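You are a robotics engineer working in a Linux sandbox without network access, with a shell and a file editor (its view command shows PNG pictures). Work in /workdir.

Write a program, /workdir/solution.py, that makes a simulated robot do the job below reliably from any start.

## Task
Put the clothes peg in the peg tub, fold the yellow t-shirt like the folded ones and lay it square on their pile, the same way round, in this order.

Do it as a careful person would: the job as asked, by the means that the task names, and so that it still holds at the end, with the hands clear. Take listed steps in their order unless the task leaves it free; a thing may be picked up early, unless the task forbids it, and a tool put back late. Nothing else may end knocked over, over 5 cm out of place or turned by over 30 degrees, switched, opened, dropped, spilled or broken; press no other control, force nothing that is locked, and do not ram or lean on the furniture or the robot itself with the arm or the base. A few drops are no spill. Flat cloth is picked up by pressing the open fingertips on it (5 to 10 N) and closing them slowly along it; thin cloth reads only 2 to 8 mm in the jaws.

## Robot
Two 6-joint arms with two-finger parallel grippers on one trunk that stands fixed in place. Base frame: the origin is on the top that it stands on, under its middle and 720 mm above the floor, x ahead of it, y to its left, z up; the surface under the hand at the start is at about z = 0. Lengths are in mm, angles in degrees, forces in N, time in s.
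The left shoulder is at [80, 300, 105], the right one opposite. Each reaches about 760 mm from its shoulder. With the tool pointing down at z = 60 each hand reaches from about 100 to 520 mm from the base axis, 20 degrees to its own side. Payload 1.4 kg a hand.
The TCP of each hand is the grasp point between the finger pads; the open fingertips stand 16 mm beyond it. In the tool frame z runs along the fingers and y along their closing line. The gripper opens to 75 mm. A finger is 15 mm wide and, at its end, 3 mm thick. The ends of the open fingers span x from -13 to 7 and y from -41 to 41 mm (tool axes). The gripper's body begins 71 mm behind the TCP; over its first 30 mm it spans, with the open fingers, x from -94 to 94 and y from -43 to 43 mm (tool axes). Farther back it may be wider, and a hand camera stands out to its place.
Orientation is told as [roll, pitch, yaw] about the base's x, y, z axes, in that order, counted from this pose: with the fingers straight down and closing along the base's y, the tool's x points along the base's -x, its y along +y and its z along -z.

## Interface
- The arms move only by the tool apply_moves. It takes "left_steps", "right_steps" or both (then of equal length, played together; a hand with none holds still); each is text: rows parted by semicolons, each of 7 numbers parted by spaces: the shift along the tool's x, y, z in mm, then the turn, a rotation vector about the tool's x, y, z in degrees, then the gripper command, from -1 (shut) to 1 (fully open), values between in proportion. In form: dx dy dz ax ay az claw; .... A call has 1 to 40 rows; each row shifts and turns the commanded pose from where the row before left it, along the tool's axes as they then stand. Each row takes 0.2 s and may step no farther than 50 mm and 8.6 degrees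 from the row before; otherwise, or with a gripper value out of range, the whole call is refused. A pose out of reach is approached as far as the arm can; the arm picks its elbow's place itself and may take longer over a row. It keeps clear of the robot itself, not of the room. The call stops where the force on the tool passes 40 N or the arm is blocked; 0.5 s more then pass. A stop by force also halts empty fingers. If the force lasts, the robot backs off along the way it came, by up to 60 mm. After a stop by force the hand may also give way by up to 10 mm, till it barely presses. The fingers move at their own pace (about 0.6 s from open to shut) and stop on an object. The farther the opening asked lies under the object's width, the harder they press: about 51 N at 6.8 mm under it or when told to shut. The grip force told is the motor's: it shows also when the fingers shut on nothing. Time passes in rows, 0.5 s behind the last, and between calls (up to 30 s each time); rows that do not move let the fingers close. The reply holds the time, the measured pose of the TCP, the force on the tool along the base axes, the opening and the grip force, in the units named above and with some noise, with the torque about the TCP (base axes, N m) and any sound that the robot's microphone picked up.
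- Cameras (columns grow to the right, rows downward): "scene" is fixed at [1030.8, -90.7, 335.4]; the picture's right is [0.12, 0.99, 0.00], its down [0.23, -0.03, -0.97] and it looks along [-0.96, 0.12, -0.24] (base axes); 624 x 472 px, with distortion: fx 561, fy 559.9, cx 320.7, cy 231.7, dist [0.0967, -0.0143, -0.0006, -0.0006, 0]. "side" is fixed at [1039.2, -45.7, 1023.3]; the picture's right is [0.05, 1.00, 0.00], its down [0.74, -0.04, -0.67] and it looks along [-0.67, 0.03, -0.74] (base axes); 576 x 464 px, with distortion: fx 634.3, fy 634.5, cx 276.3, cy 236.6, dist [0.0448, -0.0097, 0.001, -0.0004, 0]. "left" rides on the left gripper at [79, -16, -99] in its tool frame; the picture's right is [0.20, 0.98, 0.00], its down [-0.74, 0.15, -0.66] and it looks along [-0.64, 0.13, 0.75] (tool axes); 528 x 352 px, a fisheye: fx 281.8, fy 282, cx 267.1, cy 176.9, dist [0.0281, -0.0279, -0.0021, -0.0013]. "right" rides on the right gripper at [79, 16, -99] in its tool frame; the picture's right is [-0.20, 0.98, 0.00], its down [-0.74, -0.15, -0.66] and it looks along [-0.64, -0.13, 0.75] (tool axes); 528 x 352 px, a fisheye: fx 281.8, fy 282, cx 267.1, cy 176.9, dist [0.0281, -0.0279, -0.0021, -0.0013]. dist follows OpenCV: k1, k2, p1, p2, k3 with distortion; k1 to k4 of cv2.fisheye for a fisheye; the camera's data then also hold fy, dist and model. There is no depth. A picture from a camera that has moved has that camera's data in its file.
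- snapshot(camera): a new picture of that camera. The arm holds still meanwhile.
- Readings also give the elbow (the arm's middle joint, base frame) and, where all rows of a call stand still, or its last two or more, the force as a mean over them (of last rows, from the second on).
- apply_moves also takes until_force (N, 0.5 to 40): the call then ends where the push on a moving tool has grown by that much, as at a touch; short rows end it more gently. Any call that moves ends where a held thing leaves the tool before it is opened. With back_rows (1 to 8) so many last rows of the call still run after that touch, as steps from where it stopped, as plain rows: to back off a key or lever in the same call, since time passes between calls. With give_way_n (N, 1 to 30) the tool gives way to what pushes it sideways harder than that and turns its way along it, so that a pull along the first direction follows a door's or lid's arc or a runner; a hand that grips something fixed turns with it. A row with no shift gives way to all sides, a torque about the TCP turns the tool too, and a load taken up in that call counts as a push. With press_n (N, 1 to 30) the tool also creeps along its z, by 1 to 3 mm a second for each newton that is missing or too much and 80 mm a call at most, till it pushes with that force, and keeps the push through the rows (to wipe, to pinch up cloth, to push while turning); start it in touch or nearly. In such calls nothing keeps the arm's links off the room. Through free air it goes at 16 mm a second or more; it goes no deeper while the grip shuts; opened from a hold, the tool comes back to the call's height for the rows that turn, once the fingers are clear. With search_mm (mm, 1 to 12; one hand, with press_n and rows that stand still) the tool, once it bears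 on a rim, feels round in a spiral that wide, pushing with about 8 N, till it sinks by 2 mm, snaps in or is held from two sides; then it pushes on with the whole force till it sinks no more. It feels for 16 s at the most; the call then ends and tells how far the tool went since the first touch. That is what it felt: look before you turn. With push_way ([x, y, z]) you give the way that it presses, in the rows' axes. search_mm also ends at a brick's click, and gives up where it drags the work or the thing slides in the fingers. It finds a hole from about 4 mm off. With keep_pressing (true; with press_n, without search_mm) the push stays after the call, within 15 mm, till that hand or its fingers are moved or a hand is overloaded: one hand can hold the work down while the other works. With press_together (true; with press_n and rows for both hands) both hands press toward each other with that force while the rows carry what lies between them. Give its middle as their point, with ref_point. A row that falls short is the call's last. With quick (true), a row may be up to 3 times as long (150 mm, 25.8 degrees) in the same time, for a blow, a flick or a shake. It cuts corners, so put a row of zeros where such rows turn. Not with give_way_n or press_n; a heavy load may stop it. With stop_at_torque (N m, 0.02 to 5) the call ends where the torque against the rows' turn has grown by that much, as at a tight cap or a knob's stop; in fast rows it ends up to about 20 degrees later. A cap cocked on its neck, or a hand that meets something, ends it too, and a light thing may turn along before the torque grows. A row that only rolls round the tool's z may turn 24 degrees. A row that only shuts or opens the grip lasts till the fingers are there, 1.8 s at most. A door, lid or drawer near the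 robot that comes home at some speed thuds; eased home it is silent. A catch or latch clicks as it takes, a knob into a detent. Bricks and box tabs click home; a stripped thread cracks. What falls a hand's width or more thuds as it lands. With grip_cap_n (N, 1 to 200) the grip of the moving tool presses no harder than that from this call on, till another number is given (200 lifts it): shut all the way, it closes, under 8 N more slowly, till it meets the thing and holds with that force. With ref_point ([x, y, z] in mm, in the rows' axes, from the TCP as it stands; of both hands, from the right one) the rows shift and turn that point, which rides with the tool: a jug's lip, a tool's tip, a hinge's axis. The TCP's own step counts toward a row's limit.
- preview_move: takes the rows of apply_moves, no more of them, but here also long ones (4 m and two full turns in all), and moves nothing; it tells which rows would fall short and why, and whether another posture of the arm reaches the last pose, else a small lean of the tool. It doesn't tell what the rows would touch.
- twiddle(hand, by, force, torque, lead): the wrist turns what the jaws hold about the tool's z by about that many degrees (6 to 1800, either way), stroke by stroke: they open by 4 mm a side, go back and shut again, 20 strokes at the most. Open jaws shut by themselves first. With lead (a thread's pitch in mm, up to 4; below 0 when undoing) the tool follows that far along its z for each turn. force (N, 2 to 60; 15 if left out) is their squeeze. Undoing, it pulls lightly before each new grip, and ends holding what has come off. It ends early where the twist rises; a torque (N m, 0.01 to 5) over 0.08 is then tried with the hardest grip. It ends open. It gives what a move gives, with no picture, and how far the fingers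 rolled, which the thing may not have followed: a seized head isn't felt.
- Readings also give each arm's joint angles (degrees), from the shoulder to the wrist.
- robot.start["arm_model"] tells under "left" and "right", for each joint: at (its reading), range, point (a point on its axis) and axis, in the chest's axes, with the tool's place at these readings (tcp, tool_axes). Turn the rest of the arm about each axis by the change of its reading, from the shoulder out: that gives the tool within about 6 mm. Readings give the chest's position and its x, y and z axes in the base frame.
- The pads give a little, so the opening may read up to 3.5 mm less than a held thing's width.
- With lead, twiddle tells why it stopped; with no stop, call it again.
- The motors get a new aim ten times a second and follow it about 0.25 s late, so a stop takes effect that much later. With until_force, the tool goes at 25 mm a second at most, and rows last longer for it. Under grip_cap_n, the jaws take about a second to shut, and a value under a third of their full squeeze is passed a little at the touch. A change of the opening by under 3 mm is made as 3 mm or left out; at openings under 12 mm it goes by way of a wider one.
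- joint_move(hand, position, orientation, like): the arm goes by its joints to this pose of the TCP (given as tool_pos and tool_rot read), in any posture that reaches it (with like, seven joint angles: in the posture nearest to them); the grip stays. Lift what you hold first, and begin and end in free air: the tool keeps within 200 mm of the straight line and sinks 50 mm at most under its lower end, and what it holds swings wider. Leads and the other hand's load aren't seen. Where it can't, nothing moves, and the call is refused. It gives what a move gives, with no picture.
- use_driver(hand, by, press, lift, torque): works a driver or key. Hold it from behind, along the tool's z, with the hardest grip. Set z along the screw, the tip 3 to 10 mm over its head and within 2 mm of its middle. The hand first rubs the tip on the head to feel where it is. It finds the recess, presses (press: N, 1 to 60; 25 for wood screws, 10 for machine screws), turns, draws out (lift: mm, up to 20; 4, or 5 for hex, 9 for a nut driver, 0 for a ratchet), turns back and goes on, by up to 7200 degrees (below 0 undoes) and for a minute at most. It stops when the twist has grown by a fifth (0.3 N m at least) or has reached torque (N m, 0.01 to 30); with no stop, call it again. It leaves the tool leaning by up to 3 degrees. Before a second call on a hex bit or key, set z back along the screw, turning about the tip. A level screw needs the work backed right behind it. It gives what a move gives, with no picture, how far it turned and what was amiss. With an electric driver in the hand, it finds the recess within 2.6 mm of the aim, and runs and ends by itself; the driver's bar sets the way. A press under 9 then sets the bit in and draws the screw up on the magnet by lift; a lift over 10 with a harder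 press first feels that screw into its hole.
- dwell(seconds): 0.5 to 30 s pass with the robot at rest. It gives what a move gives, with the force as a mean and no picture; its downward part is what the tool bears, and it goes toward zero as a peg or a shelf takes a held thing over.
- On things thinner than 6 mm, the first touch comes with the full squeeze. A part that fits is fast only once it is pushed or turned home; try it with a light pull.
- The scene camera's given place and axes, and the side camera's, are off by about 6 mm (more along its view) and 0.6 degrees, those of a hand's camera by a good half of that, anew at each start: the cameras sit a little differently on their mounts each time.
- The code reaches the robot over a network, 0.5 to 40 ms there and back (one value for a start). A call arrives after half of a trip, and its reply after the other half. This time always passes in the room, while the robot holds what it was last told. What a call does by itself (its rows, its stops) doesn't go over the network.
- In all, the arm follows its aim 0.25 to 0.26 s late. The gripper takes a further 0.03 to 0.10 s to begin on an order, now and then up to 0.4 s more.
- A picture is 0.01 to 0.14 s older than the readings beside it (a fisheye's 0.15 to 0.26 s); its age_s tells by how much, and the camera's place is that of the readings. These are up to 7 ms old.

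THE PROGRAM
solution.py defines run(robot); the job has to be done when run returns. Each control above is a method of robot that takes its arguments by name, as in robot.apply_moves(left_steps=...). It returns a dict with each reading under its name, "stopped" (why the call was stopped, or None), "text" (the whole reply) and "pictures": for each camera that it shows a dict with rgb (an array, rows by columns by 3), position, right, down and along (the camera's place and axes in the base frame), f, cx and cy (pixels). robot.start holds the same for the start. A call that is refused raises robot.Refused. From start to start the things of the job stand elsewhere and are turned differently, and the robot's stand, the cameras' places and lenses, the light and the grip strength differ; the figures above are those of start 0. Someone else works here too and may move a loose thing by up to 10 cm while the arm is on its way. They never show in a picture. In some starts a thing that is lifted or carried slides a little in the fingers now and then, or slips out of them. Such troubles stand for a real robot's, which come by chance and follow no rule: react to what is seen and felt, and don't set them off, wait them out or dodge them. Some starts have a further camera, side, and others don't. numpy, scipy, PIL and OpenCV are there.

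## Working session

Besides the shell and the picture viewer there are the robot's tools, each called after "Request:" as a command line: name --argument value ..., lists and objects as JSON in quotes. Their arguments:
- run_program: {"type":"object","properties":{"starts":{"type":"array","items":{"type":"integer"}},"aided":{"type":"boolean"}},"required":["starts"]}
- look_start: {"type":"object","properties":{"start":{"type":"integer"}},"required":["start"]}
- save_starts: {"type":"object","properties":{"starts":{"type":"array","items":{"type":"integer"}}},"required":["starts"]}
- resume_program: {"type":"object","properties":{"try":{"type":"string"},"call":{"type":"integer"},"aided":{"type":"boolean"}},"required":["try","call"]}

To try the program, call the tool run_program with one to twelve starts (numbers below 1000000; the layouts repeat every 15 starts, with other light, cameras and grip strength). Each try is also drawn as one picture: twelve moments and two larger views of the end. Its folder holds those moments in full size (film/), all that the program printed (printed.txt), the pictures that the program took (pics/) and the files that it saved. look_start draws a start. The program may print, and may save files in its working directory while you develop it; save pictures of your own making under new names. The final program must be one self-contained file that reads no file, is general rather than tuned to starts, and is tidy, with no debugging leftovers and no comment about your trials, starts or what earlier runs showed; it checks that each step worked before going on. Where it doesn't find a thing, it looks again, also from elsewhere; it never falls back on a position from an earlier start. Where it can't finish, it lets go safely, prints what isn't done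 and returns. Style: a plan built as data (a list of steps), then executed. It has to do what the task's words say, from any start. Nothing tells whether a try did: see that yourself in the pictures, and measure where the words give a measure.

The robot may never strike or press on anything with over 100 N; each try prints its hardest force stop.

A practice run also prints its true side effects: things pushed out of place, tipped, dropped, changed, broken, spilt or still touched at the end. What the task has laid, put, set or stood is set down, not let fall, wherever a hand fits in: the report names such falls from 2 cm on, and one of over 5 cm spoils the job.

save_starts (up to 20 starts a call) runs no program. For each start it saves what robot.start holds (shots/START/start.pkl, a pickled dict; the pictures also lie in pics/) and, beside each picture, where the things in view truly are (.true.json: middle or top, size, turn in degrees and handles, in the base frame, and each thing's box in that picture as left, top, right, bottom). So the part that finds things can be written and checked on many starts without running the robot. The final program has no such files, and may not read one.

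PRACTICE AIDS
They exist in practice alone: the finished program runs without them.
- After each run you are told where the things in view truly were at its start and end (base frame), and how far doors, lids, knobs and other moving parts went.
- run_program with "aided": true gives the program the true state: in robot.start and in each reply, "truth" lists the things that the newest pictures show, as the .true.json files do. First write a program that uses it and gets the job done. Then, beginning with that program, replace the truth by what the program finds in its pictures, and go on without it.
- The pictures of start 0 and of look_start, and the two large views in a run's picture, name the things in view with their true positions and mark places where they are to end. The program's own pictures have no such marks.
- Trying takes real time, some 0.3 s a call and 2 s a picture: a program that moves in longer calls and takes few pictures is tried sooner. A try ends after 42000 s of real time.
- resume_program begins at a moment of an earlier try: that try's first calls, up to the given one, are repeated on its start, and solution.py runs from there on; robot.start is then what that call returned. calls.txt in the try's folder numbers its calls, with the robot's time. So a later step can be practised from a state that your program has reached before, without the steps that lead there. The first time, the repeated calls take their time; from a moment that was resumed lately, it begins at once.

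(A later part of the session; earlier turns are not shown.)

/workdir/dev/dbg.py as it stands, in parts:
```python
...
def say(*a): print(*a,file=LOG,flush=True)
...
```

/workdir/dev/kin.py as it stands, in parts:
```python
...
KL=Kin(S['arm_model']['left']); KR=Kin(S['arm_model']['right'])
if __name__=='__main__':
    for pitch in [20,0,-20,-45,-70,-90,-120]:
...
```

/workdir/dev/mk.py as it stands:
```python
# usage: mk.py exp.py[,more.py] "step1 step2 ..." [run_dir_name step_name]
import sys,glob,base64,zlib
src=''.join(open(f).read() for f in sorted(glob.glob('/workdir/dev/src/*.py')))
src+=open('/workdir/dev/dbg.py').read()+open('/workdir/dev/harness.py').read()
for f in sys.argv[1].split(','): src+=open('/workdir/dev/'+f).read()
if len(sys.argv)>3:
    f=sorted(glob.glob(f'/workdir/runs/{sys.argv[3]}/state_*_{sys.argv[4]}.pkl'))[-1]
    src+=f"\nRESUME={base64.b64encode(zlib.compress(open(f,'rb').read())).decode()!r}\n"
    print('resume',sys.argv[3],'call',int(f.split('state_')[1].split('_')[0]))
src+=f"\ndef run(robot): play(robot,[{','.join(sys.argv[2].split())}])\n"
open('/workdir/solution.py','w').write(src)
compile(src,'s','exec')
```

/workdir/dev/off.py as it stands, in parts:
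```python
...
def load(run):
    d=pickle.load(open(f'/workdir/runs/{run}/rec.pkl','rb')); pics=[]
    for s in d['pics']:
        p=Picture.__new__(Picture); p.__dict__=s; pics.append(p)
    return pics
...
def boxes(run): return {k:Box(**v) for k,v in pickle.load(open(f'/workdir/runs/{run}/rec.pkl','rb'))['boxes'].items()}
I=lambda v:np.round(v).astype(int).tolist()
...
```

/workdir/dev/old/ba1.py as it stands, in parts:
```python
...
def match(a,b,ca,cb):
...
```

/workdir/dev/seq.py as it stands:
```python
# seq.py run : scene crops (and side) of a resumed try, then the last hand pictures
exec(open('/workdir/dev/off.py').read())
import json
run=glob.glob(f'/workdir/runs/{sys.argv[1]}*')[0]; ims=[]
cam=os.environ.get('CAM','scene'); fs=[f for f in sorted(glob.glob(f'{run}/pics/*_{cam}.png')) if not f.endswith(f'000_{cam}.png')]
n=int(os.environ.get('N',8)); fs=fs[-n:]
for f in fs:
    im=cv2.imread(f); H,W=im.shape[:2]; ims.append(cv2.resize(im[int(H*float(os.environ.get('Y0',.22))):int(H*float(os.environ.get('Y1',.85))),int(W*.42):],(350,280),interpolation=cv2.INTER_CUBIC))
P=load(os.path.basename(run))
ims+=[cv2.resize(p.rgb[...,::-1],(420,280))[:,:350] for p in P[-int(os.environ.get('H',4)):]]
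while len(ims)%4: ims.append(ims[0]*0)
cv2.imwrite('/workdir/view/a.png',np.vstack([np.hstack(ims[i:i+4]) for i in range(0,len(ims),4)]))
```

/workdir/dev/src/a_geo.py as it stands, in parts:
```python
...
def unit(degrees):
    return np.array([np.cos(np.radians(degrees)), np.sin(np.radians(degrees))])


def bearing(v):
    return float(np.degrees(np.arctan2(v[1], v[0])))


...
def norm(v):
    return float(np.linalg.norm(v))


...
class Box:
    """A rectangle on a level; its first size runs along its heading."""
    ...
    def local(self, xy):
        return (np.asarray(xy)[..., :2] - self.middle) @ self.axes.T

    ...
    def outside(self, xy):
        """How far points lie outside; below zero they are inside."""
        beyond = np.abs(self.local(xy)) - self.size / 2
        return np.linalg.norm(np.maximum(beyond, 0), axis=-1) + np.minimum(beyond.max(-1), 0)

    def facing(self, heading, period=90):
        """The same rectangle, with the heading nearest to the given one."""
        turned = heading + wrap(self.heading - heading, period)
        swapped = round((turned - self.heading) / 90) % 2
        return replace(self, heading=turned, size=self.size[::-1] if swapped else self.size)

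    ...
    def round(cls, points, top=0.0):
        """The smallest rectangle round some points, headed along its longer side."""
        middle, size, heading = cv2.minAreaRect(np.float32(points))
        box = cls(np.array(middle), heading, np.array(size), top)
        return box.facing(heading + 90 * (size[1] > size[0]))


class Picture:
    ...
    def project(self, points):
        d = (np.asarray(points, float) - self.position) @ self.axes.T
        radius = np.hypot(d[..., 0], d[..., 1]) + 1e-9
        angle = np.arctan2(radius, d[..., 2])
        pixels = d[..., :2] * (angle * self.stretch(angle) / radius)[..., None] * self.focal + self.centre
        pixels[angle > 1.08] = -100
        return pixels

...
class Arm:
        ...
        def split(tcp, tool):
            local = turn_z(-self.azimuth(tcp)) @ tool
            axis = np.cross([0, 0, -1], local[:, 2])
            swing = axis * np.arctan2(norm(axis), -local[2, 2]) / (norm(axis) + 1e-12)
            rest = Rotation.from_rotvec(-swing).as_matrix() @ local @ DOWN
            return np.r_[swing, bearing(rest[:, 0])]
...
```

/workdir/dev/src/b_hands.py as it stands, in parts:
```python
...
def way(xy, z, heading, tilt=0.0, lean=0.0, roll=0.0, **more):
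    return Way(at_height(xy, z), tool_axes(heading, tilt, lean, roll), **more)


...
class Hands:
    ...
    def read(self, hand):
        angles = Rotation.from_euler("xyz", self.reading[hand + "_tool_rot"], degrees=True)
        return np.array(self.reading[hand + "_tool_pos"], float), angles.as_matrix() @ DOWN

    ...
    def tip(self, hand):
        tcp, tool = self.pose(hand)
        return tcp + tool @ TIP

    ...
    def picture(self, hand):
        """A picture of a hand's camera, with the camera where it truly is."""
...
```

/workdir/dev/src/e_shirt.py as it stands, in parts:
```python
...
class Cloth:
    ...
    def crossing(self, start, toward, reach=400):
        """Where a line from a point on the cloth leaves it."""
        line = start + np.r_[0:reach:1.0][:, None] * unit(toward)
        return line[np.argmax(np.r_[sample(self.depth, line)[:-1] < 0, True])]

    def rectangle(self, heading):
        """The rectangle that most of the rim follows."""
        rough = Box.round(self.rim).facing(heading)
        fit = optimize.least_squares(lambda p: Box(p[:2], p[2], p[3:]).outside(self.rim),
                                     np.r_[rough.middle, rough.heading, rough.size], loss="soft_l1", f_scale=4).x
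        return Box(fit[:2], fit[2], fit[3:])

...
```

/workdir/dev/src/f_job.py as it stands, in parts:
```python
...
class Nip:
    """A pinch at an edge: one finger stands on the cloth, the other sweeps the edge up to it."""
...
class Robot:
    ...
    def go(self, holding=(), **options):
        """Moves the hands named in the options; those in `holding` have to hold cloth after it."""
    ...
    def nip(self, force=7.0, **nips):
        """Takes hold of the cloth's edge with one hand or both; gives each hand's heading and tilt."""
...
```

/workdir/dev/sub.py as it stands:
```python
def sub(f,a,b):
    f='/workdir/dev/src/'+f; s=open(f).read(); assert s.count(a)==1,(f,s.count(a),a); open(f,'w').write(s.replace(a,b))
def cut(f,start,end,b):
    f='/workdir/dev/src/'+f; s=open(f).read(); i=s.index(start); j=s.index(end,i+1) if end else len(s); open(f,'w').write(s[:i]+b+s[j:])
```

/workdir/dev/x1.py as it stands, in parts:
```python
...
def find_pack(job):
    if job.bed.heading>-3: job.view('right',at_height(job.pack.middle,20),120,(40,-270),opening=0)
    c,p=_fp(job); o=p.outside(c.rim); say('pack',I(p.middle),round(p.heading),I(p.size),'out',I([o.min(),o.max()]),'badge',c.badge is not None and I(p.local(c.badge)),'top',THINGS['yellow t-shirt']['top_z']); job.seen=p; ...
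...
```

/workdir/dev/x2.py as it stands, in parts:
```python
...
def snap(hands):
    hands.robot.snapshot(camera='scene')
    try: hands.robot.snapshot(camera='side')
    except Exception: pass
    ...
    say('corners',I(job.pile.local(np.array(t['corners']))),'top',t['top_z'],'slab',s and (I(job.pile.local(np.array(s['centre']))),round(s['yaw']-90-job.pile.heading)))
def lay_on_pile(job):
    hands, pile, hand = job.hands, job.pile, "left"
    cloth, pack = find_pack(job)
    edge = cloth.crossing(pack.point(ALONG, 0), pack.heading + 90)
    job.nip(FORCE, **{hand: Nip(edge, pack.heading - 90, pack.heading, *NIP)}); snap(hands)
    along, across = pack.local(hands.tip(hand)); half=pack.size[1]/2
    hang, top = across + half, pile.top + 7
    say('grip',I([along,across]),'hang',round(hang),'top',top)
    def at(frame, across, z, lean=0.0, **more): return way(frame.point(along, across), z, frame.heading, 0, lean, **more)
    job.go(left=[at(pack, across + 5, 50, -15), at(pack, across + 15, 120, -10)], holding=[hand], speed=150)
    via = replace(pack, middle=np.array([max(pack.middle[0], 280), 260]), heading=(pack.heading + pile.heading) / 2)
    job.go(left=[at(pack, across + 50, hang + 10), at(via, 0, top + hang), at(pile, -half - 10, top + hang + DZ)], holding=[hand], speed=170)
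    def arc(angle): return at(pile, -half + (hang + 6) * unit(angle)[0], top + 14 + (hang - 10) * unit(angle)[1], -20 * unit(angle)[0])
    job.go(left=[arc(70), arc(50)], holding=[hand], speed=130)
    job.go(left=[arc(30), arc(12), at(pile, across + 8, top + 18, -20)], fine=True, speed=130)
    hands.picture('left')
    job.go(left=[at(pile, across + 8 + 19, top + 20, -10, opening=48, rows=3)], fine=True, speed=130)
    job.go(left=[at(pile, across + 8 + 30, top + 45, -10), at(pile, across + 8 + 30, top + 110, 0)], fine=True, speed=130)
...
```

```bash
cd /workdir/dev; cut -c1-170 /workdir/runs/050_start154/log.txt; python3 seq.py 050
```

```text
== lay_on_pile
[145 953s 184+2.0] find_pack |r [286,-471,376] h-40 t56 lv4 F[2,0,0] op21.8
[146 954s 186+1.3] view |l [269,-50,295] h-182 t36 lv22 F[0,6,-6] op0.0 T [[228,-46,3],[188,46,3],[326,131,20],[346,-7,9],[179,13,7]]
[148 957s 188+2.5] nip |l [277,120,77]e[1,0,-1] h4 t5 lv-5 F[0,0,1] op67.9
[149 958s 189+0.8] nip |l [276,121,43]e[0,1,2] h4 t5 lv-5 F[-1,-1,3] op67.9
[150 962s 190+0.7] nip |l [276,120,18]e[0,-1,0] h4 t5 lv-5 F[0,1,3] op67.9
[151 986s 192+2.0] nip |l [277,91,6]e[-2,2,8] h5 t6 lv-6 F[-1,1,13] op8.1
grip [-1,73] hang 190 top 67.0
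[154 1010s 193+1.8] lay_on_pile |l [276,107,117]e[0,1,-3] h4 t10 lv-10 F[-1,1,-3] op7.8
[157 1054s 197+3.6] lay_on_pile |l [176,506,255]e[-2,-4,-2] h-31 t25 lv25 F[-1,-3,-7] op7.8
[160 1080s 199+2.0] lay_on_pile |l [249,622,218]e[-1,-3,0] h-31 t17 lv17 F[-3,-7,-8] op7.8
[163 1114s 201+2.5] lay_on_pile |l [288,688,90]e[1,1,5] h-32 t3 lv3 F[-7,-10,-4] op7.8
[167 1131s 203+1.2] lay_on_pile |l [298,706,87]e[1,3,0] h-32 t4 lv4 F[-3,-4,-2] op47.6
[170 1143s 204+1.5] lay_on_pile |l [303,714,170]e[1,2,-7] h-31 t17 lv17 F[1,0,-2] op47.6
== look
[173 1145s 205+1.2] view |l [319,633,309] h-67 t36 lv23 F[0,0,0] op0.0 T [[112,527,9],[188,682,66],[344,689,81],[224,463,3],[150,665,67]]
[175 1147s 207+1.5] view |l [394,531,103] h-87 t80 lv-9 F[2,-1,-2] op0.0 T [[112,527,9],[188,682,66],[344,689,81],[224,463,3],[150,665,67]]
corners [[-77,-156],[70,-207],[91,117],[-116,73]] top 118.0 slab ('[-5,5]', 2)
```

View /workdir/view/a.png

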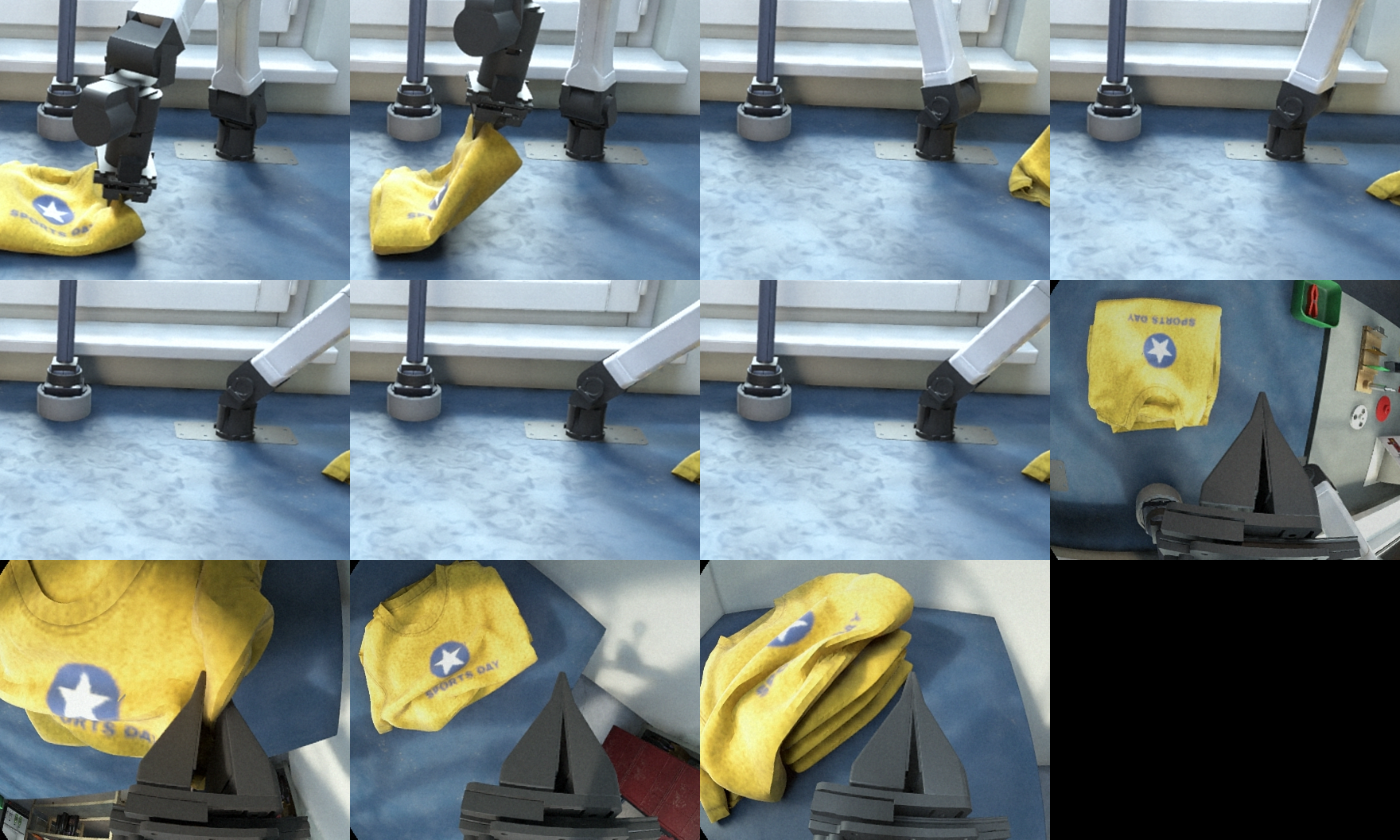

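```bash
cd /workdir/dev; CAM=side Y0=0.1 Y1=0.75 N=7 H=1 python3 seq.py 050
```

```text
(no output)
```

View /workdir/view/a.png

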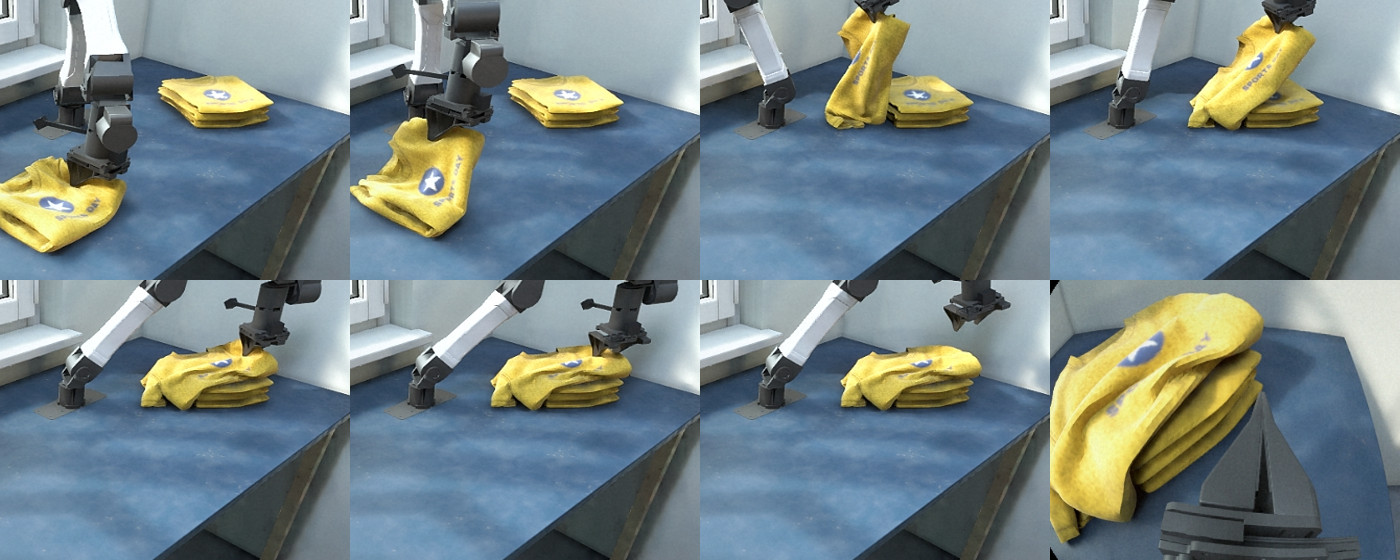

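```bash
cd /workdir/dev; cat > /tmp/v.py <<'E'
exec(open('/workdir/dev/off.py').read())
for s in (152,153,154,155,157,162):
    P=load(f'049_start{s}'); L=open(f'/workdir/runs/049_start{s}/log.txt').read().split('\n'); B=boxes(f'049_start{s}')
    c=[int(re.match(r'\[(\d+)',l)[1]) for l in L if '] lay_on_pile' in l][1]
    i=[i for i,p in enumerate(P) if p.call==c+2][0]
    print(s,'pile',round(B['pile'].heading))
    for p in P[i-1:i+2]:
        t=p.truth['yellow t-shirt']; b=Box.round(np.array(t['corners'])[:,:2]).facing(B['pile'].heading if p is not P[i-1] else 0); sl=p.truth['folded yellow t-shirt2']
        print('   ',I(b.middle),round(b.heading),I(b.size),'centre',I(np.array(t['centre'])),'neck',I(np.array(t['neck'])),'neck bearing',round(bearing(np.array(t['centre'])-t['neck'])),'slab',I(np.array(sl['centre'][:2])),sl['yaw']-90)
E
python3 /tmp/v.py
```

```text
152 pile -20
    [277, 3] -1 [226, 212] centre [294, 0, 16] neck [172, 3, 9] neck bearing -1 slab [237, 533] -20.0
    [220, 527] -25 [219, 217] centre [236, 521, 78] neck [137, 585, 64] neck bearing -33 slab [236, 546] -20.0
    [243, 577] -31 [203, 234] centre [244, 573, 67] neck [149, 647, 62] neck bearing -38 slab [236, 546] -20.0
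153 pile -5
    [266, -7] -1 [245, 210] centre [287, -7, 15] neck [176, -1, 6] neck bearing -3 slab [198, 532] -5.0
    [219, 521] 9 [231, 198] centre [231, 533, 77] neck [120, 540, 69] neck bearing -4 slab [188, 546] -1.0
    [239, 540] -5 [211, 245] centre [231, 537, 75] neck [119, 549, 69] neck bearing -6 slab [188, 546] -1.0
154 pile -31
    [274, 15] 4 [228, 223] centre [295, 15, 16] neck [179, 13, 7] neck bearing 1 slab [244, 624] -30.0
    [242, 579] -16 [164, 272] centre [269, 563, 63] neck [165, 655, 66] neck bearing -41 slab [244, 625] -30.0
    [258, 585] -20 [175, 278] centre [271, 559, 60] neck [162, 649, 64] neck bearing -40 slab [244, 625] -30.0
155 pile 30
    [275, -4] -2 [230, 226] centre [289, -9, 15] neck [182, -14, 4] neck bearing 3 slab [213, 570] 30.0
    [225, 562] 33 [211, 217] centre [234, 562, 75] neck [141, 496, 68] neck bearing 35 slab [207, 582] 32.0
    [226, 563] 32 [211, 219] centre [235, 562, 73] neck [142, 494, 65] neck bearing 36 slab [207, 582] 32.0
157 pile -24
    [255, -77] -14 [199, 262] centre [269, -52, 17] neck [170, -18, 3] neck bearing -19 slab [285, 341] -25.0
    [250, 336] -33 [170, 299] centre [290, 337, 75] neck [203, 401, 64] neck bearing -36 slab [286, 345] -25.0
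    [251, 343] -35 [183, 298] centre [291, 340, 73] neck [206, 404, 64] neck bearing -37 slab [286, 345] -25.0
162 pile 21
    [278, -7] 8 [251, 201] centre [291, 3, 13] neck [169, -1, 7] neck bearing 2 slab [208, 552] 21.0
    [249, 490] 32 [147, 369] centre [235, 504, 60] neck [121, 501, 64] neck bearing 2 slab [207, 567] 19.0
    [230, 500] 28 [110, 404] centre [237, 504, 56] neck [121, 499, 64] neck bearing 2 slab [207, 567] 19.0
```

```bash
cd /workdir/dev; python3 - <<'E'
s=open('x2.py').read()
s=s[:s.index('def lay_on_pile')]+'''
TRAIL=160; BALANCE=11
def course(job, pack, along, bend):
    grip, share = np.array([along, pack.size[1] / 2 - 38]), np.linspace(0, 1, 25)[:, None]
    start, end = pack.point(*grip), job.pile.point(*grip)
    path, places = start + (end - start) * share + 4 * share * (1 - share) * [bend, 0], [pack]
    for step, point in zip(np.diff(path, axis=0), path[1:]):
        swing = unit(bearing(step) - places[-1].heading - bearing(grip - [BALANCE, -15]))[1] * norm(step) / TRAIL
        place = replace(pack, heading=places[-1].heading + np.degrees(swing))
        places.append(replace(place, middle=point - grip @ place.axes))
    return path, places
def tr(job,w):
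    job.hands.picture('left'); t=THINGS['yellow t-shirt']; b=Box.round(np.array(t['corners'])[:,:2]).facing(w); say('   truth',I(b.middle),round(b.heading),I(b.size),'neck',round(bearing(np.array(t['centre'])-t['neck'])),'model',round(w))
def lay_on_pile(job):
    hands, pile, hand = job.hands, job.pile, "left"
    cloth, pack = find_pack(job)
    def cost(along, bend):
        places = course(job, pack, along, bend)[1]
        gap = min(place.outside(hands.arms[hand].base) for place in places)
        return abs(places[-1].heading - pile.heading) + max(55 - gap, 0) / 2 + (along / 25) ** 2 + (bend / 50) ** 2
    along, bend = min(((along, bend) for along in np.r_[-40:49:4.0] for bend in np.r_[-60:101:10.0]), key=lambda pair: cost(*pair))
    say('along',along,'bend',bend)
    edge = cloth.crossing(pack.point(along, 0), pack.heading + 90)
    job.nip(FORCE, **{hand: Nip(edge, pack.heading - 90, pack.heading, *NIP)}); snap(hands)
    path, places = course(job, pack, along, bend)
    off = pack.local(hands.tip(hand)) - pack.local(path[0]) + [0, 12]
    top = pile.top + 7
    def at(index, z, beyond=0.0, **more):
        place = places[index] if index + 1 < len(path) else pile
        return way(path[index] + (off + [0, beyond]) @ place.axes, z, place.heading, 0, -20, **more)
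    def height(index):
        return np.interp(norm(path[-1] - path[index]), [0, 80, 190, 300, 420], [top + 24, top + HIGH*.8, top + HIGH, top + HIGH-15, 50])
    for idx in (3,6,9,12),(15,18),(21,24):
        job.go(left=[at(index, height(index)) for index in idx], holding=[hand], speed=130); tr(job,places[idx[-1]].heading)
    job.go(left=[at(24, top + 16)], fine=True, speed=150)
    job.go(left=[at(24, top + 18, 19, opening=48, rows=3)], fine=True, speed=130)
    job.go(left=[at(24, top + 24, 45), at(24, top + 100, 50)], fine=True, speed=130)
FORCE,NIP,HIGH=10.0,(54,6,0),55
'''
open('x2.py','w').write(s)
E
python3 mk.py x2.py "lay_on_pile look" 049_start154 fold_in_half
```

```text
resume 049_start154 call 144
```

Request:
resume_program --try "049_start154" --call 144 --aided true

```text
start 154: the program ran to its end; ended at 206 s after 34 calls; force stops 0; side effects: none; picture: runs/051_start154/film.png
truly, at the start (base frame, mm): clothes peg middle [330.0, -42.0, 9.0], turned 71.0 degrees; tub top [459.0, -180.0, 4.0], turned 176.0 degrees; yellow t-shirt middle [303.0, 218.0, 26.0], its own corners (two of the hem, then the upper outer ends) [[353.0, 251.0, 6.0], [335.0, 200.0, 2.0], [287.0, 249.0, 1.0], [331.0, 75.0, 7.0]], the middle of its top edge [270.0, 173.0, 2.0], 20% lying open; peg tub middle [459.0, -180.0, 25.0], turned 176.0 degrees; price sign middle [363.0, -535.0, 48.0], turned 90.0 degrees; coin plate middle [415.0, -535.0, 38.0], turned 90.0 degrees; parts block middle [383.0, -535.0, 24.0], turned 90.0 degrees; chute plate middle [475.0, -535.0, 35.0], turned 90.0 degrees; centre rod middle [310.0, -535.0, 70.0], turned 90.0 degrees; dosing wheel middle [213.0, -535.0, 21.0], turned 90.0 degrees; folded yellow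 t-shirt middle [244.0, 624.0, 52.0], turned 60.0 degrees; folded yellow t-shirt middle [238.0, 619.0, 31.0], turned 61.0 degrees; coin box middle [392.0, -661.0, 51.0], turned 105.0 degrees; folded yellow t-shirt middle [246.0, 622.0, 10.0], turned 58.0 degrees; domed lid middle [248.0, -665.0, 24.0], turned 90.0 degrees
truly, at the end (base frame, mm): clothes peg middle [480.0, -298.0, 13.0], turned 3.0 degrees; tub top [478.0, -300.0, 4.0], turned -180.0 degrees; yellow t-shirt middle [266.0, 611.0, 75.0], its own corners (two of the hem, then the upper outer ends) [[187.0, 581.0, 67.0], [189.0, 693.0, 69.0], [342.0, 703.0, 80.0], [302.0, 561.0, 67.0]], the middle of its top edge [152.0, 670.0, 67.0], 30% lying open; folded yellow t-shirt middle [238.0, 619.0, 31.0], turned 61.0 degrees; folded yellow t-shirt middle [243.0, 642.0, 52.0], turned 62.0 degrees; folded yellow t-shirt middle [246.0, 622.0, 10.0], turned 58.0 degrees; centre rod middle [310.0, -535.0, 70.0], turned 90.0 degrees; price sign middle [363.0, -535.0, 48.0], turned 90.0 degrees; dosing wheel middle [213.0, -535.0, 21.0], turned 90.0 degrees; coin plate middle [415.0, -535.0, 38.0], turned 90.0 degrees; parts block middle [383.0, -535.0, 24.0], turned 90.0 degrees; chute plate middle [475.0, -535.0, 35.0], turned 90.0 degrees; coin box middle [392.0, -661.0, 51.0], turned 105.0 degrees; domed lid middle [248.0, -665.0, 24.0], turned 90.0 degrees
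```

```bash
cd /workdir/dev; cut -c1-130 /workdir/runs/051_start154/log.txt | tail -n +7; CAM=side Y0=0.1 Y1=0.75 N=6 H=2 python3 seq.py 051
```

```text
[150 9s 190+0.7] nip |l [239,116,17]e[0,1,-1] h4 t5 lv-5 F[0,-2,3] op67.9
[151 30s 192+2.0] nip |l [241,86,7]e[-1,2,8] h4 t6 lv-6 F[0,5,15] op7.0
[154 76s 196+4.2] lay_on_pile |l [268,400,103]e[0,-3,-1] h-28 t15 lv-15 F[6,1,1] op6.7
   truth [283,348] -20 [221,207] neck -28 model -27
[158 98s 198+2.0] lay_on_pile |l [268,552,120]e[2,-4,1] h-28 t6 lv-5 F[4,5,2] op6.4
   truth [281,502] -19 [221,206] neck -25 model -27
[162 124s 200+1.8] lay_on_pile |l [255,701,91]e[2,-7,0] h-30 t2 lv1 F[-5,-10,-4] op6.4
   truth [265,607] -27 [212,219] neck -29 model -25
[166 138s 201+0.9] lay_on_pile |l [254,710,85]e[1,2,2] h-31 t3 lv2 F[2,2,1] op6.4
[169 152s 202+1.2] lay_on_pile |l [263,730,87]e[-1,6,2] h-32 t6 lv5 F[-3,-5,-2] op48.1
[172 167s 204+1.7] lay_on_pile |l [279,752,161]e[0,1,-6] h-32 t20 lv19 F[6,10,6] op48.1
== look
[175 170s 205+1.2] view |l [320,633,312] h-68 t37 lv24 F[-2,-2,0] op0.0 T [[187,581,67],[189,693,69],[342,703,80],[302,561,67],[15
[177 172s 206+1.4] view |l [394,532,104] h-87 t80 lv-9 F[-1,-1,2] op0.0 T [[187,581,67],[189,693,69],[342,703,80],[302,561,67],[15
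corners [[-83,-105],[128,-93],[92,127],[-92,106]] top 112.0 slab ('[-15,20]', 4)
```

View /workdir/view/a.png

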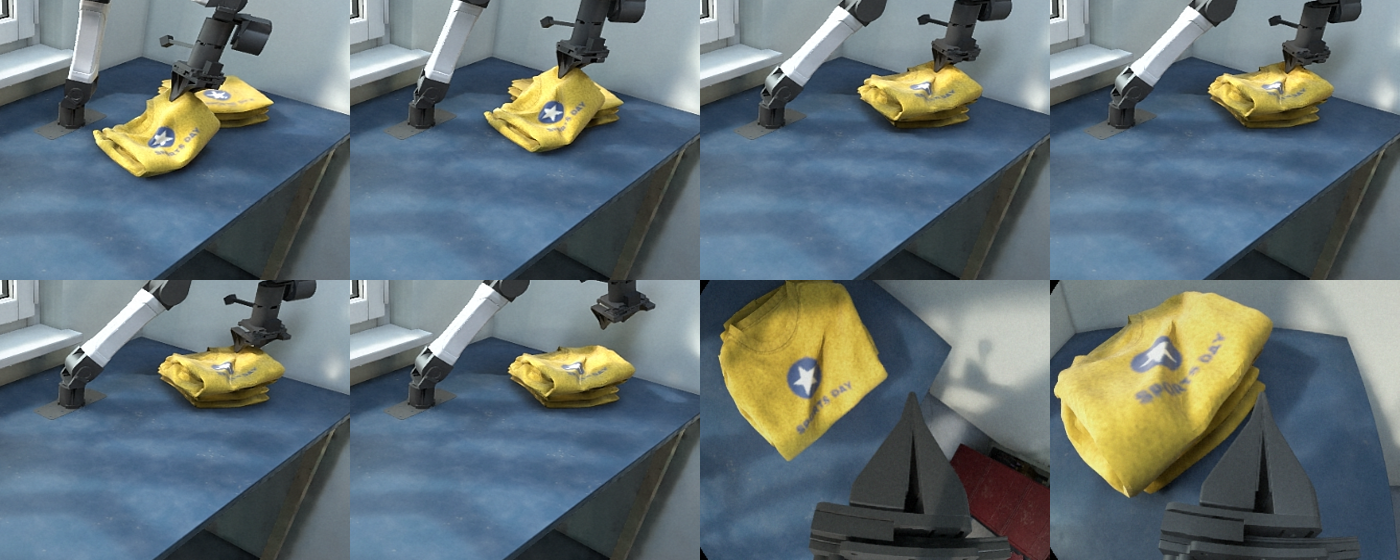

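```bash
cd /workdir/dev; python3 - <<'E'
exec(open('sub.py').read())
s=open('x2.py').read()
s=s.replace("'model',round(w))","'model',round(w),'slab',I(THINGS['folded yellow t-shirt2']['centre'][:2]))")
s=s.replace("[0, 80, 190, 300, 420], [top + 24, top + HIGH*.8, top + HIGH, top + HIGH-15, 50])","[0, 110, 170, 250, 340], [top + 20, top + 24, top + HIGH, top + HIGH, 30])")
s=s.replace("for idx in (3,6,9,12),(15,18),(21,24):","for idx in (2,6,9,11,13,15),(17,19,),(21,),(24,):")
s=s.replace("FORCE,NIP,HIGH=10.0,(54,6,0),55","FORCE,NIP,HIGH=10.0,(48,6,0),45")
open('x2.py','w').write(s)
E
python3 mk.py x2.py "lay_on_pile look" 049_start154 fold_in_half
```

```text
resume 049_start154 call 144
```

Request:
resume_program --try "049_start154" --call 144 --aided true

```text
start 154: the program ran to its end; ended at 207 s after 38 calls; force stops 0; side effects: none; picture: runs/052_start154/film.png
truly, at the start (base frame, mm): clothes peg middle [330.0, -42.0, 9.0], turned 71.0 degrees; tub top [459.0, -180.0, 4.0], turned 176.0 degrees; yellow t-shirt middle [303.0, 218.0, 26.0], its own corners (two of the hem, then the upper outer ends) [[353.0, 251.0, 6.0], [335.0, 200.0, 2.0], [287.0, 249.0, 1.0], [331.0, 75.0, 7.0]], the middle of its top edge [270.0, 173.0, 2.0], 20% lying open; peg tub middle [459.0, -180.0, 25.0], turned 176.0 degrees; price sign middle [363.0, -535.0, 48.0], turned 90.0 degrees; coin plate middle [415.0, -535.0, 38.0], turned 90.0 degrees; parts block middle [383.0, -535.0, 24.0], turned 90.0 degrees; chute plate middle [475.0, -535.0, 35.0], turned 90.0 degrees; centre rod middle [310.0, -535.0, 70.0], turned 90.0 degrees; dosing wheel middle [213.0, -535.0, 21.0], turned 90.0 degrees; folded yellow t-shirt middle [244.0, 624.0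, 52.0], turned 60.0 degrees; folded yellow t-shirt middle [238.0, 619.0, 31.0], turned 61.0 degrees; coin box middle [392.0, -661.0, 51.0], turned 105.0 degrees; folded yellow t-shirt middle [246.0, 622.0, 10.0], turned 58.0 degrees; domed lid middle [248.0, -665.0, 24.0], turned 90.0 degrees
truly, at the end (base frame, mm): clothes peg middle [480.0, -298.0, 13.0], turned 3.0 degrees; tub top [478.0, -300.0, 4.0], turned -180.0 degrees; yellow t-shirt middle [285.0, 609.0, 71.0], its own corners (two of the hem, then the upper outer ends) [[209.0, 568.0, 66.0], [198.0, 675.0, 66.0], [345.0, 706.0, 80.0], [326.0, 568.0, 64.0]], the middle of its top edge [165.0, 649.0, 67.0], 29% lying open; folded yellow t-shirt middle [238.0, 619.0, 31.0], turned 61.0 degrees; folded yellow t-shirt middle [246.0, 622.0, 10.0], turned 58.0 degrees; folded yellow t-shirt middle [236.0, 653.0, 52.0], turned 69.0 degrees; centre rod middle [310.0, -535.0, 70.0], turned 90.0 degrees; price sign middle [363.0, -535.0, 48.0], turned 90.0 degrees; dosing wheel middle [213.0, -535.0, 21.0], turned 90.0 degrees; coin plate middle [415.0, -535.0, 38.0], turned 90.0 degrees; parts block middle [383.0, -535.0, 24.0], turned 90.0 degrees; chute plate middle [475.0, -535.0, 35.0], turned 90.0 degrees; coin box middle [392.0, -661.0, 51.0], turned 105.0 degrees; domed lid middle [248.0, -665.0, 24.0], turned 90.0 degrees
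```

```bash
cd /workdir/dev; cut -c1-110 /workdir/runs/052_start154/log.txt | tail -n +8; CAM=side Y0=0.1 Y1=0.75 N=7 H=0 python3 seq.py 052; cat > top.py <<'E'
# top.py run... : last-but-one hand picture laid out in the frame of the top slab
exec(open('/workdir/dev/off.py').read())
def topview(run,k=-2,z=85):
    P=load(run); p=P[k]; s=p.truth.get('folded yellow t-shirt2'); b=Box(np.array(s['centre'][:2]),s['yaw']-90,np.array([244,215.]))
    g=b.point(*np.meshgrid(np.r_[-175:175.],np.r_[-175:175.],indexing='ij')); im=cv2.remap(p.rgb,np.float32(p.project(np.dstack([g,np.full(g.shape[:2],z)]))),None,cv2.INTER_CUBIC)[...,::-1].copy()
    cv2.rectangle(im,(175-107,175-122),(175+107,175+122),(0,0,255),1); cv2.putText(im,run[:3]+run[9:],(5,18),0,.6,(255,255,255),2); return im
if __name__=='__main__':
    ims=[topview(os.path.basename(glob.glob(f'/workdir/runs/{r}*')[0])) for r in sys.argv[1:]]
    while len(ims)%4: ims.append(ims[0]*0)
    cv2.imwrite('/workdir/view/b.png',np.vstack([np.hstack(ims[i:i+4]) for i in range(0,len(ims),4)]))
E
python3 top.py 051 052; python3 - <<'E'
import cv2,numpy as np
a=cv2.imread('/workdir/view/a.png')[:560].copy(); b=cv2.imread('/workdir/view/b.png')
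import sys; sys.argv=['x']; __name__='m'; exec(open('/workdir/dev/top.py').read())
P=load('049_start154'); i=[i for i,p in enumerate(P) if p.call>144][1]
b[:,700:1050]=topview('049_start154',i,60)
P=load('049_start155'); i=[i for i,p in enumerate(P) if p.call>196][0]
b[:,1050:]=topview('049_start155',i)
cv2.imwrite('/workdir/view/a.png',np.vstack([a,b]))
E
```

```text
[151 33s 192+2.0] nip |l [240,90,7]e[-3,2,8] h5 t7 lv-6 F[1,5,15] op6.4
[154 94s 197+4.9] lay_on_pile |l [271,479,111]e[-1,-4,-1] h-27 t11 lv-10 F[6,2,1] op5.8
   truth [292,426] -15 [220,208] neck -25 model -26 slab [244,624]
[158 116s 198+1.7] lay_on_pile |l [269,579,98]e[1,-6,0] h-26 t8 lv-7 F[-5,-8,-2] op5.8
   truth [262,489] -4 [217,214] neck -20 model -26 slab [244,624]
[162 131s 200+1.1] lay_on_pile |l [266,629,92]e[2,-7,3] h-25 t4 lv-3 F[-5,-10,-5] op5.5
   truth [290,550] -26 [222,203] neck -19 model -25 slab [244,625]
[166 151s 201+1.2] lay_on_pile |l [259,703,88]e[1,-9,1] h-31 t3 lv3 F[-5,-10,-3] op5.5
   truth [280,609] -17 [213,215] neck -19 model -23 slab [236,653]
[170 166s 202+0.9] lay_on_pile |l [260,713,84]e[1,1,1] h-31 t3 lv2 F[-6,-12,-3] op5.5
[173 186s 203+1.2] lay_on_pile |l [269,736,88]e[0,8,3] h-32 t8 lv7 F[6,9,4] op48.4
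[176 205s 204+1.5] lay_on_pile |l [282,758,160]e[-3,3,-7] h-31 t20 lv19 F[7,11,6] op48.4
== look
[179 207s 206+1.3] view |l [318,634,319] h-68 t37 lv24 F[-2,0,-1] op0.0 T [[209,568,66],[198,675,66],[345,706,
[181 209s 207+1.3] view |l [394,528,107] h-86 t80 lv-9 F[0,-1,-1] op0.0 T [[209,568,66],[198,675,66],[345,706,
corners [[-47,-116],[158,-62],[90,143],[-93,96]] top 115.0 slab ('[-27,26]', 11)
```

View /workdir/view/a.png

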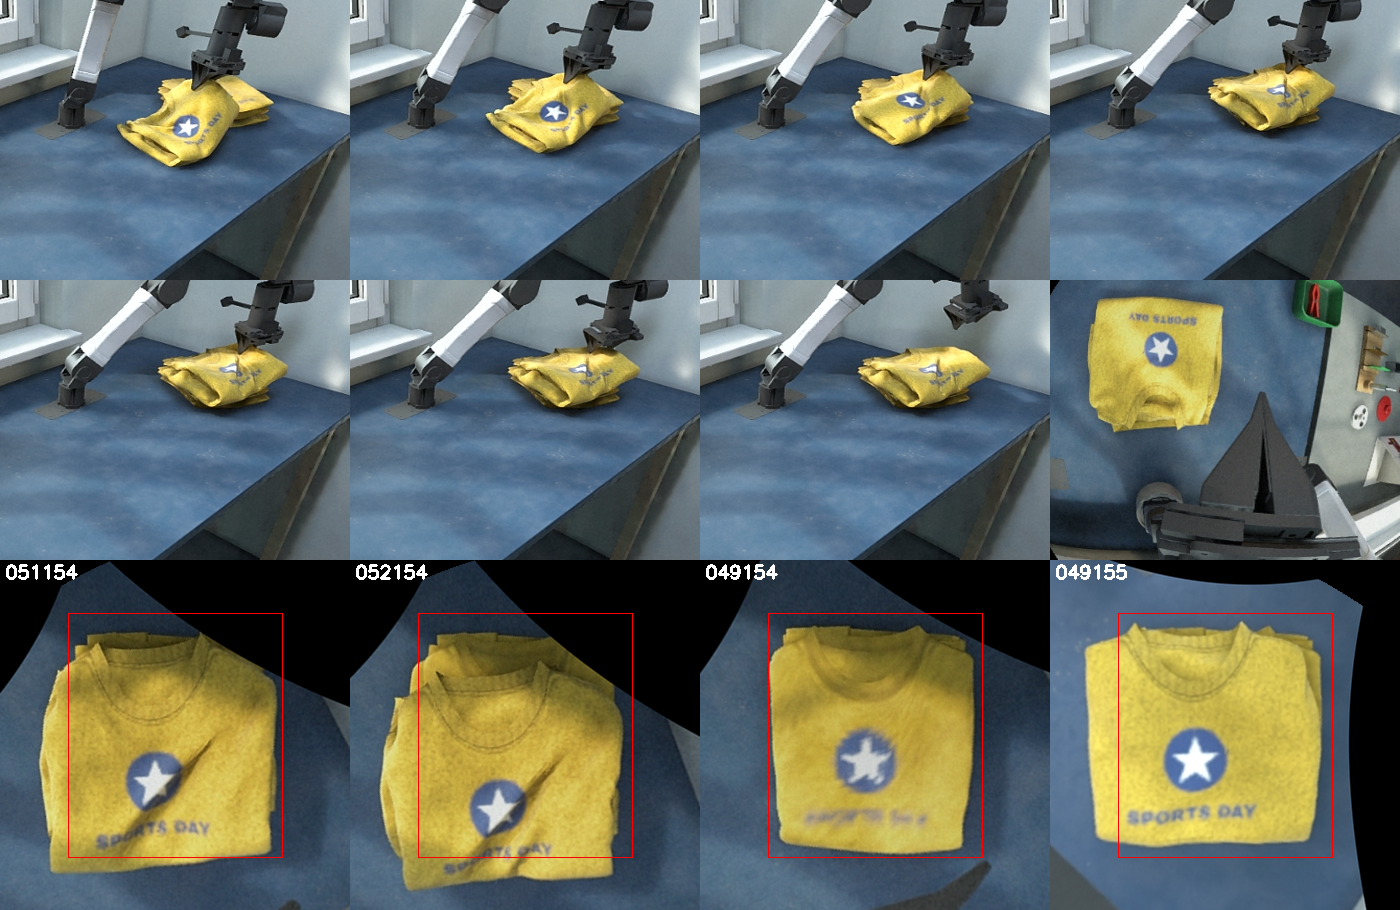

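```bash
cd /workdir/dev; cp x2.py x2_side.py; python3 - <<'E'
s=open('x2.py').read()
s=s[:s.index('def lay_on_pile')]+'''
def lay_on_pile(job):
    hands, pile, hand = job.hands, job.pile, "left"
    cloth, pack = find_pack(job)
    edge = cloth.crossing(pack.middle, pack.heading) + 8 * unit(pack.heading)
    heading, tilt = job.nip(10.0, **{hand: Nip(edge, pack.heading + 180, pack.heading + 90, 56, 8)})[hand]; snap(hands)
    along, across = pack.local(hands.tip(hand)); half=pack.size[0]/2; turned=heading-pack.heading
    hang, top = along + half + 5, pile.top + 7
    say('grip',I([along,across]),'hang',round(hang),'top',top,'turned',turned,tilt)
    def at(frame, along, z, **more): return way(frame.point(along, across), z, frame.heading + turned, **more)
    job.go(left=[at(pack, along - 8, 50), at(pack, along - 40, 130)], holding=[hand], speed=150)
    job.go(left=[at(pack, along - 80, hang + 25)], holding=[hand], speed=150)
    via = replace(pack, middle=np.array([290, 330]), heading=(pack.heading + pile.heading) / 2)
    job.go(left=[at(via, 0, top + hang + 35), at(pile, -half - 15, top + hang + 30)], holding=[hand], speed=170)
    def arc(angle): return at(pile, -half + (hang - 8) * unit(angle)[0], top + 14 + (hang - 25) * unit(angle)[1])
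    job.go(left=[arc(85), arc(70), arc(50)], holding=[hand], speed=130)
    job.go(left=[arc(30), arc(12), at(pile, along + 6, top + 18)], fine=True, speed=130)
    job.go(left=[at(pile, along + 6 + 19, top + 20, opening=48, rows=3)], fine=True, speed=130)
    job.go(left=[at(pile, along + 6 + 30, top + 45), at(pile, along + 6 + 30, top + 110)], fine=True, speed=130)
'''
open('x2.py','w').write(s)
E
python3 mk.py x2.py "lay_on_pile look" 049_start154 fold_in_half
```

```text
resume 049_start154 call 144
```

Request:
resume_program --try "049_start154" --call 144 --aided true

```text
start 154: the program ran to its end; ended at 211 s after 34 calls; force stops 0; side effects: none; picture: runs/053_start154/film.png
truly, at the start (base frame, mm): clothes peg middle [330.0, -42.0, 9.0], turned 71.0 degrees; tub top [459.0, -180.0, 4.0], turned 176.0 degrees; yellow t-shirt middle [303.0, 218.0, 26.0], its own corners (two of the hem, then the upper outer ends) [[353.0, 251.0, 6.0], [335.0, 200.0, 2.0], [287.0, 249.0, 1.0], [331.0, 75.0, 7.0]], the middle of its top edge [270.0, 173.0, 2.0], 20% lying open; peg tub middle [459.0, -180.0, 25.0], turned 176.0 degrees; price sign middle [363.0, -535.0, 48.0], turned 90.0 degrees; coin plate middle [415.0, -535.0, 38.0], turned 90.0 degrees; parts block middle [383.0, -535.0, 24.0], turned 90.0 degrees; chute plate middle [475.0, -535.0, 35.0], turned 90.0 degrees; centre rod middle [310.0, -535.0, 70.0], turned 90.0 degrees; dosing wheel middle [213.0, -535.0, 21.0], turned 90.0 degrees; folded yellow t-shirt middle [244.0, 624.0, 52.0], turned 60.0 degrees; folded yellow t-shirt middle [238.0, 619.0, 31.0], turned 61.0 degrees; coin box middle [392.0, -661.0, 51.0], turned 105.0 degrees; folded yellow t-shirt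 middle [246.0, 622.0, 10.0], turned 58.0 degrees; domed lid middle [248.0, -665.0, 24.0], turned 90.0 degrees
truly, at the end (base frame, mm): clothes peg middle [480.0, -298.0, 13.0], turned 3.0 degrees; tub top [478.0, -300.0, 4.0], turned -180.0 degrees; yellow t-shirt middle [221.0, 625.0, 83.0], its own corners (two of the hem, then the upper outer ends) [[129.0, 587.0, 64.0], [216.0, 758.0, 87.0], [146.0, 645.0, 102.0], [81.0, 582.0, 2.0]], the middle of its top edge [197.0, 693.0, 64.0], 25% lying open; folded yellow t-shirt middle [244.0, 624.0, 52.0], turned 60.0 degrees; folded yellow t-shirt middle [238.0, 619.0, 31.0], turned 61.0 degrees; folded yellow t-shirt middle [246.0, 622.0, 10.0], turned 58.0 degrees; centre rod middle [310.0, -535.0, 70.0], turned 90.0 degrees; price sign middle [363.0, -535.0, 48.0], turned 90.0 degrees; dosing wheel middle [213.0, -535.0, 21.0], turned 90.0 degrees; coin plate middle [415.0, -535.0, 38.0], turned 90.0 degrees; parts block middle [383.0, -535.0, 24.0], turned 90.0 degrees; chute plate middle [475.0, -535.0, 35.0], turned 90.0 degrees; coin box middle [392.0, -661.0, 51.0], turned 105.0 degrees; domed lid middle [248.0, -665.0, 24.0], turned 90.0 degrees
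```

```bash
cd /workdir/dev; cut -c1-110 /workdir/runs/053_start154/log.txt | tail -n +7; cat > seq.py <<'E'
# seq.py run : side crops of a resumed try, then the low view and the top view in the slab's frame
import sys; __name__='m'; exec(open('/workdir/dev/top.py').read())
run=glob.glob(f'/workdir/runs/{sys.argv[1]}*')[0]; ims=[]
cam=os.environ.get('CAM','side'); fs=[f for f in sorted(glob.glob(f'{run}/pics/*_{cam}.png')) if not f.endswith(f'000_{cam}.png')]
for f in fs[-int(os.environ.get('N',10)):]:
    im=cv2.imread(f); H,W=im.shape[:2]; ims.append(cv2.resize(im[int(H*.05):int(H*.8),int(W*.38):],(280,270),interpolation=cv2.INTER_AREA))
P=load(os.path.basename(run))
ims+=[cv2.resize(P[-1].rgb[:,:360,::-1],(280,270),interpolation=cv2.INTER_AREA),cv2.resize(topview(os.path.basename(run)),(280,270),interpolation=cv2.INTER_AREA)]
while len(ims)%5: ims.append(ims[0]*0)
cv2.imwrite('/workdir/view/a.png',np.vstack([np.hstack(ims[i:i+5]) for i in range(0,len(ims),5)]))
E
python3 seq.py 053
```

```text
[151 25s 192+2.1] nip |l [374,30,2]e[14,-2,3] h83 t10 lv4 F[6,0,11] op4.3
grip [88,6] hang 206 top 67.0 turned 80.0 -7.5
[154 45s 194+1.9] lay_on_pile |l [334,28,126]e[1,0,-4] h75 t1 lv1 F[1,0,-4] op4.3
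[157 60s 196+1.4] lay_on_pile |l [296,27,224]e[2,2,-7] h71 t15 lv-13 F[-4,5,-7] op4.3
[160 104s 201+5.0] lay_on_pile |l [142,686,298]e[2,-2,-5] h54 t37 lv17 F[0,-7,-8] op4.1
[163 130s 203+2.3] lay_on_pile |l [261,612,220]e[0,-2,1] h50 t22 lv4 F[-6,-6,-8] op4.1
[166 159s 205+2.2] lay_on_pile |l [326,574,86]e[-3,1,1] h48 t0 lv-0 F[-3,-2,-1] op4.1
[169 176s 206+1.2] lay_on_pile |l [347,565,87]e[2,2,0] h49 t1 lv-0 F[-7,-7,-4] op48.1
[172 192s 208+1.6] lay_on_pile |l [356,558,172]e[2,1,-5] h48 t13 lv-2 F[-7,-6,-8] op48.1
== look
[175 194s 210+1.8] view |l [319,629,305] h-67 t35 lv22 F[2,2,1] op0.0 T [[129,587,64],[216,758,87],[146,645,10
[177 196s 211+1.4] view |l [391,527,102] h-86 t80 lv-9 F[-2,-1,0] op0.0 T [[129,587,64],[216,758,87],[146,645,
corners [[-144,-89],[-11,-110],[98,51],[-96,120]] top 122.0 slab ('[-5,5]', 2)
```

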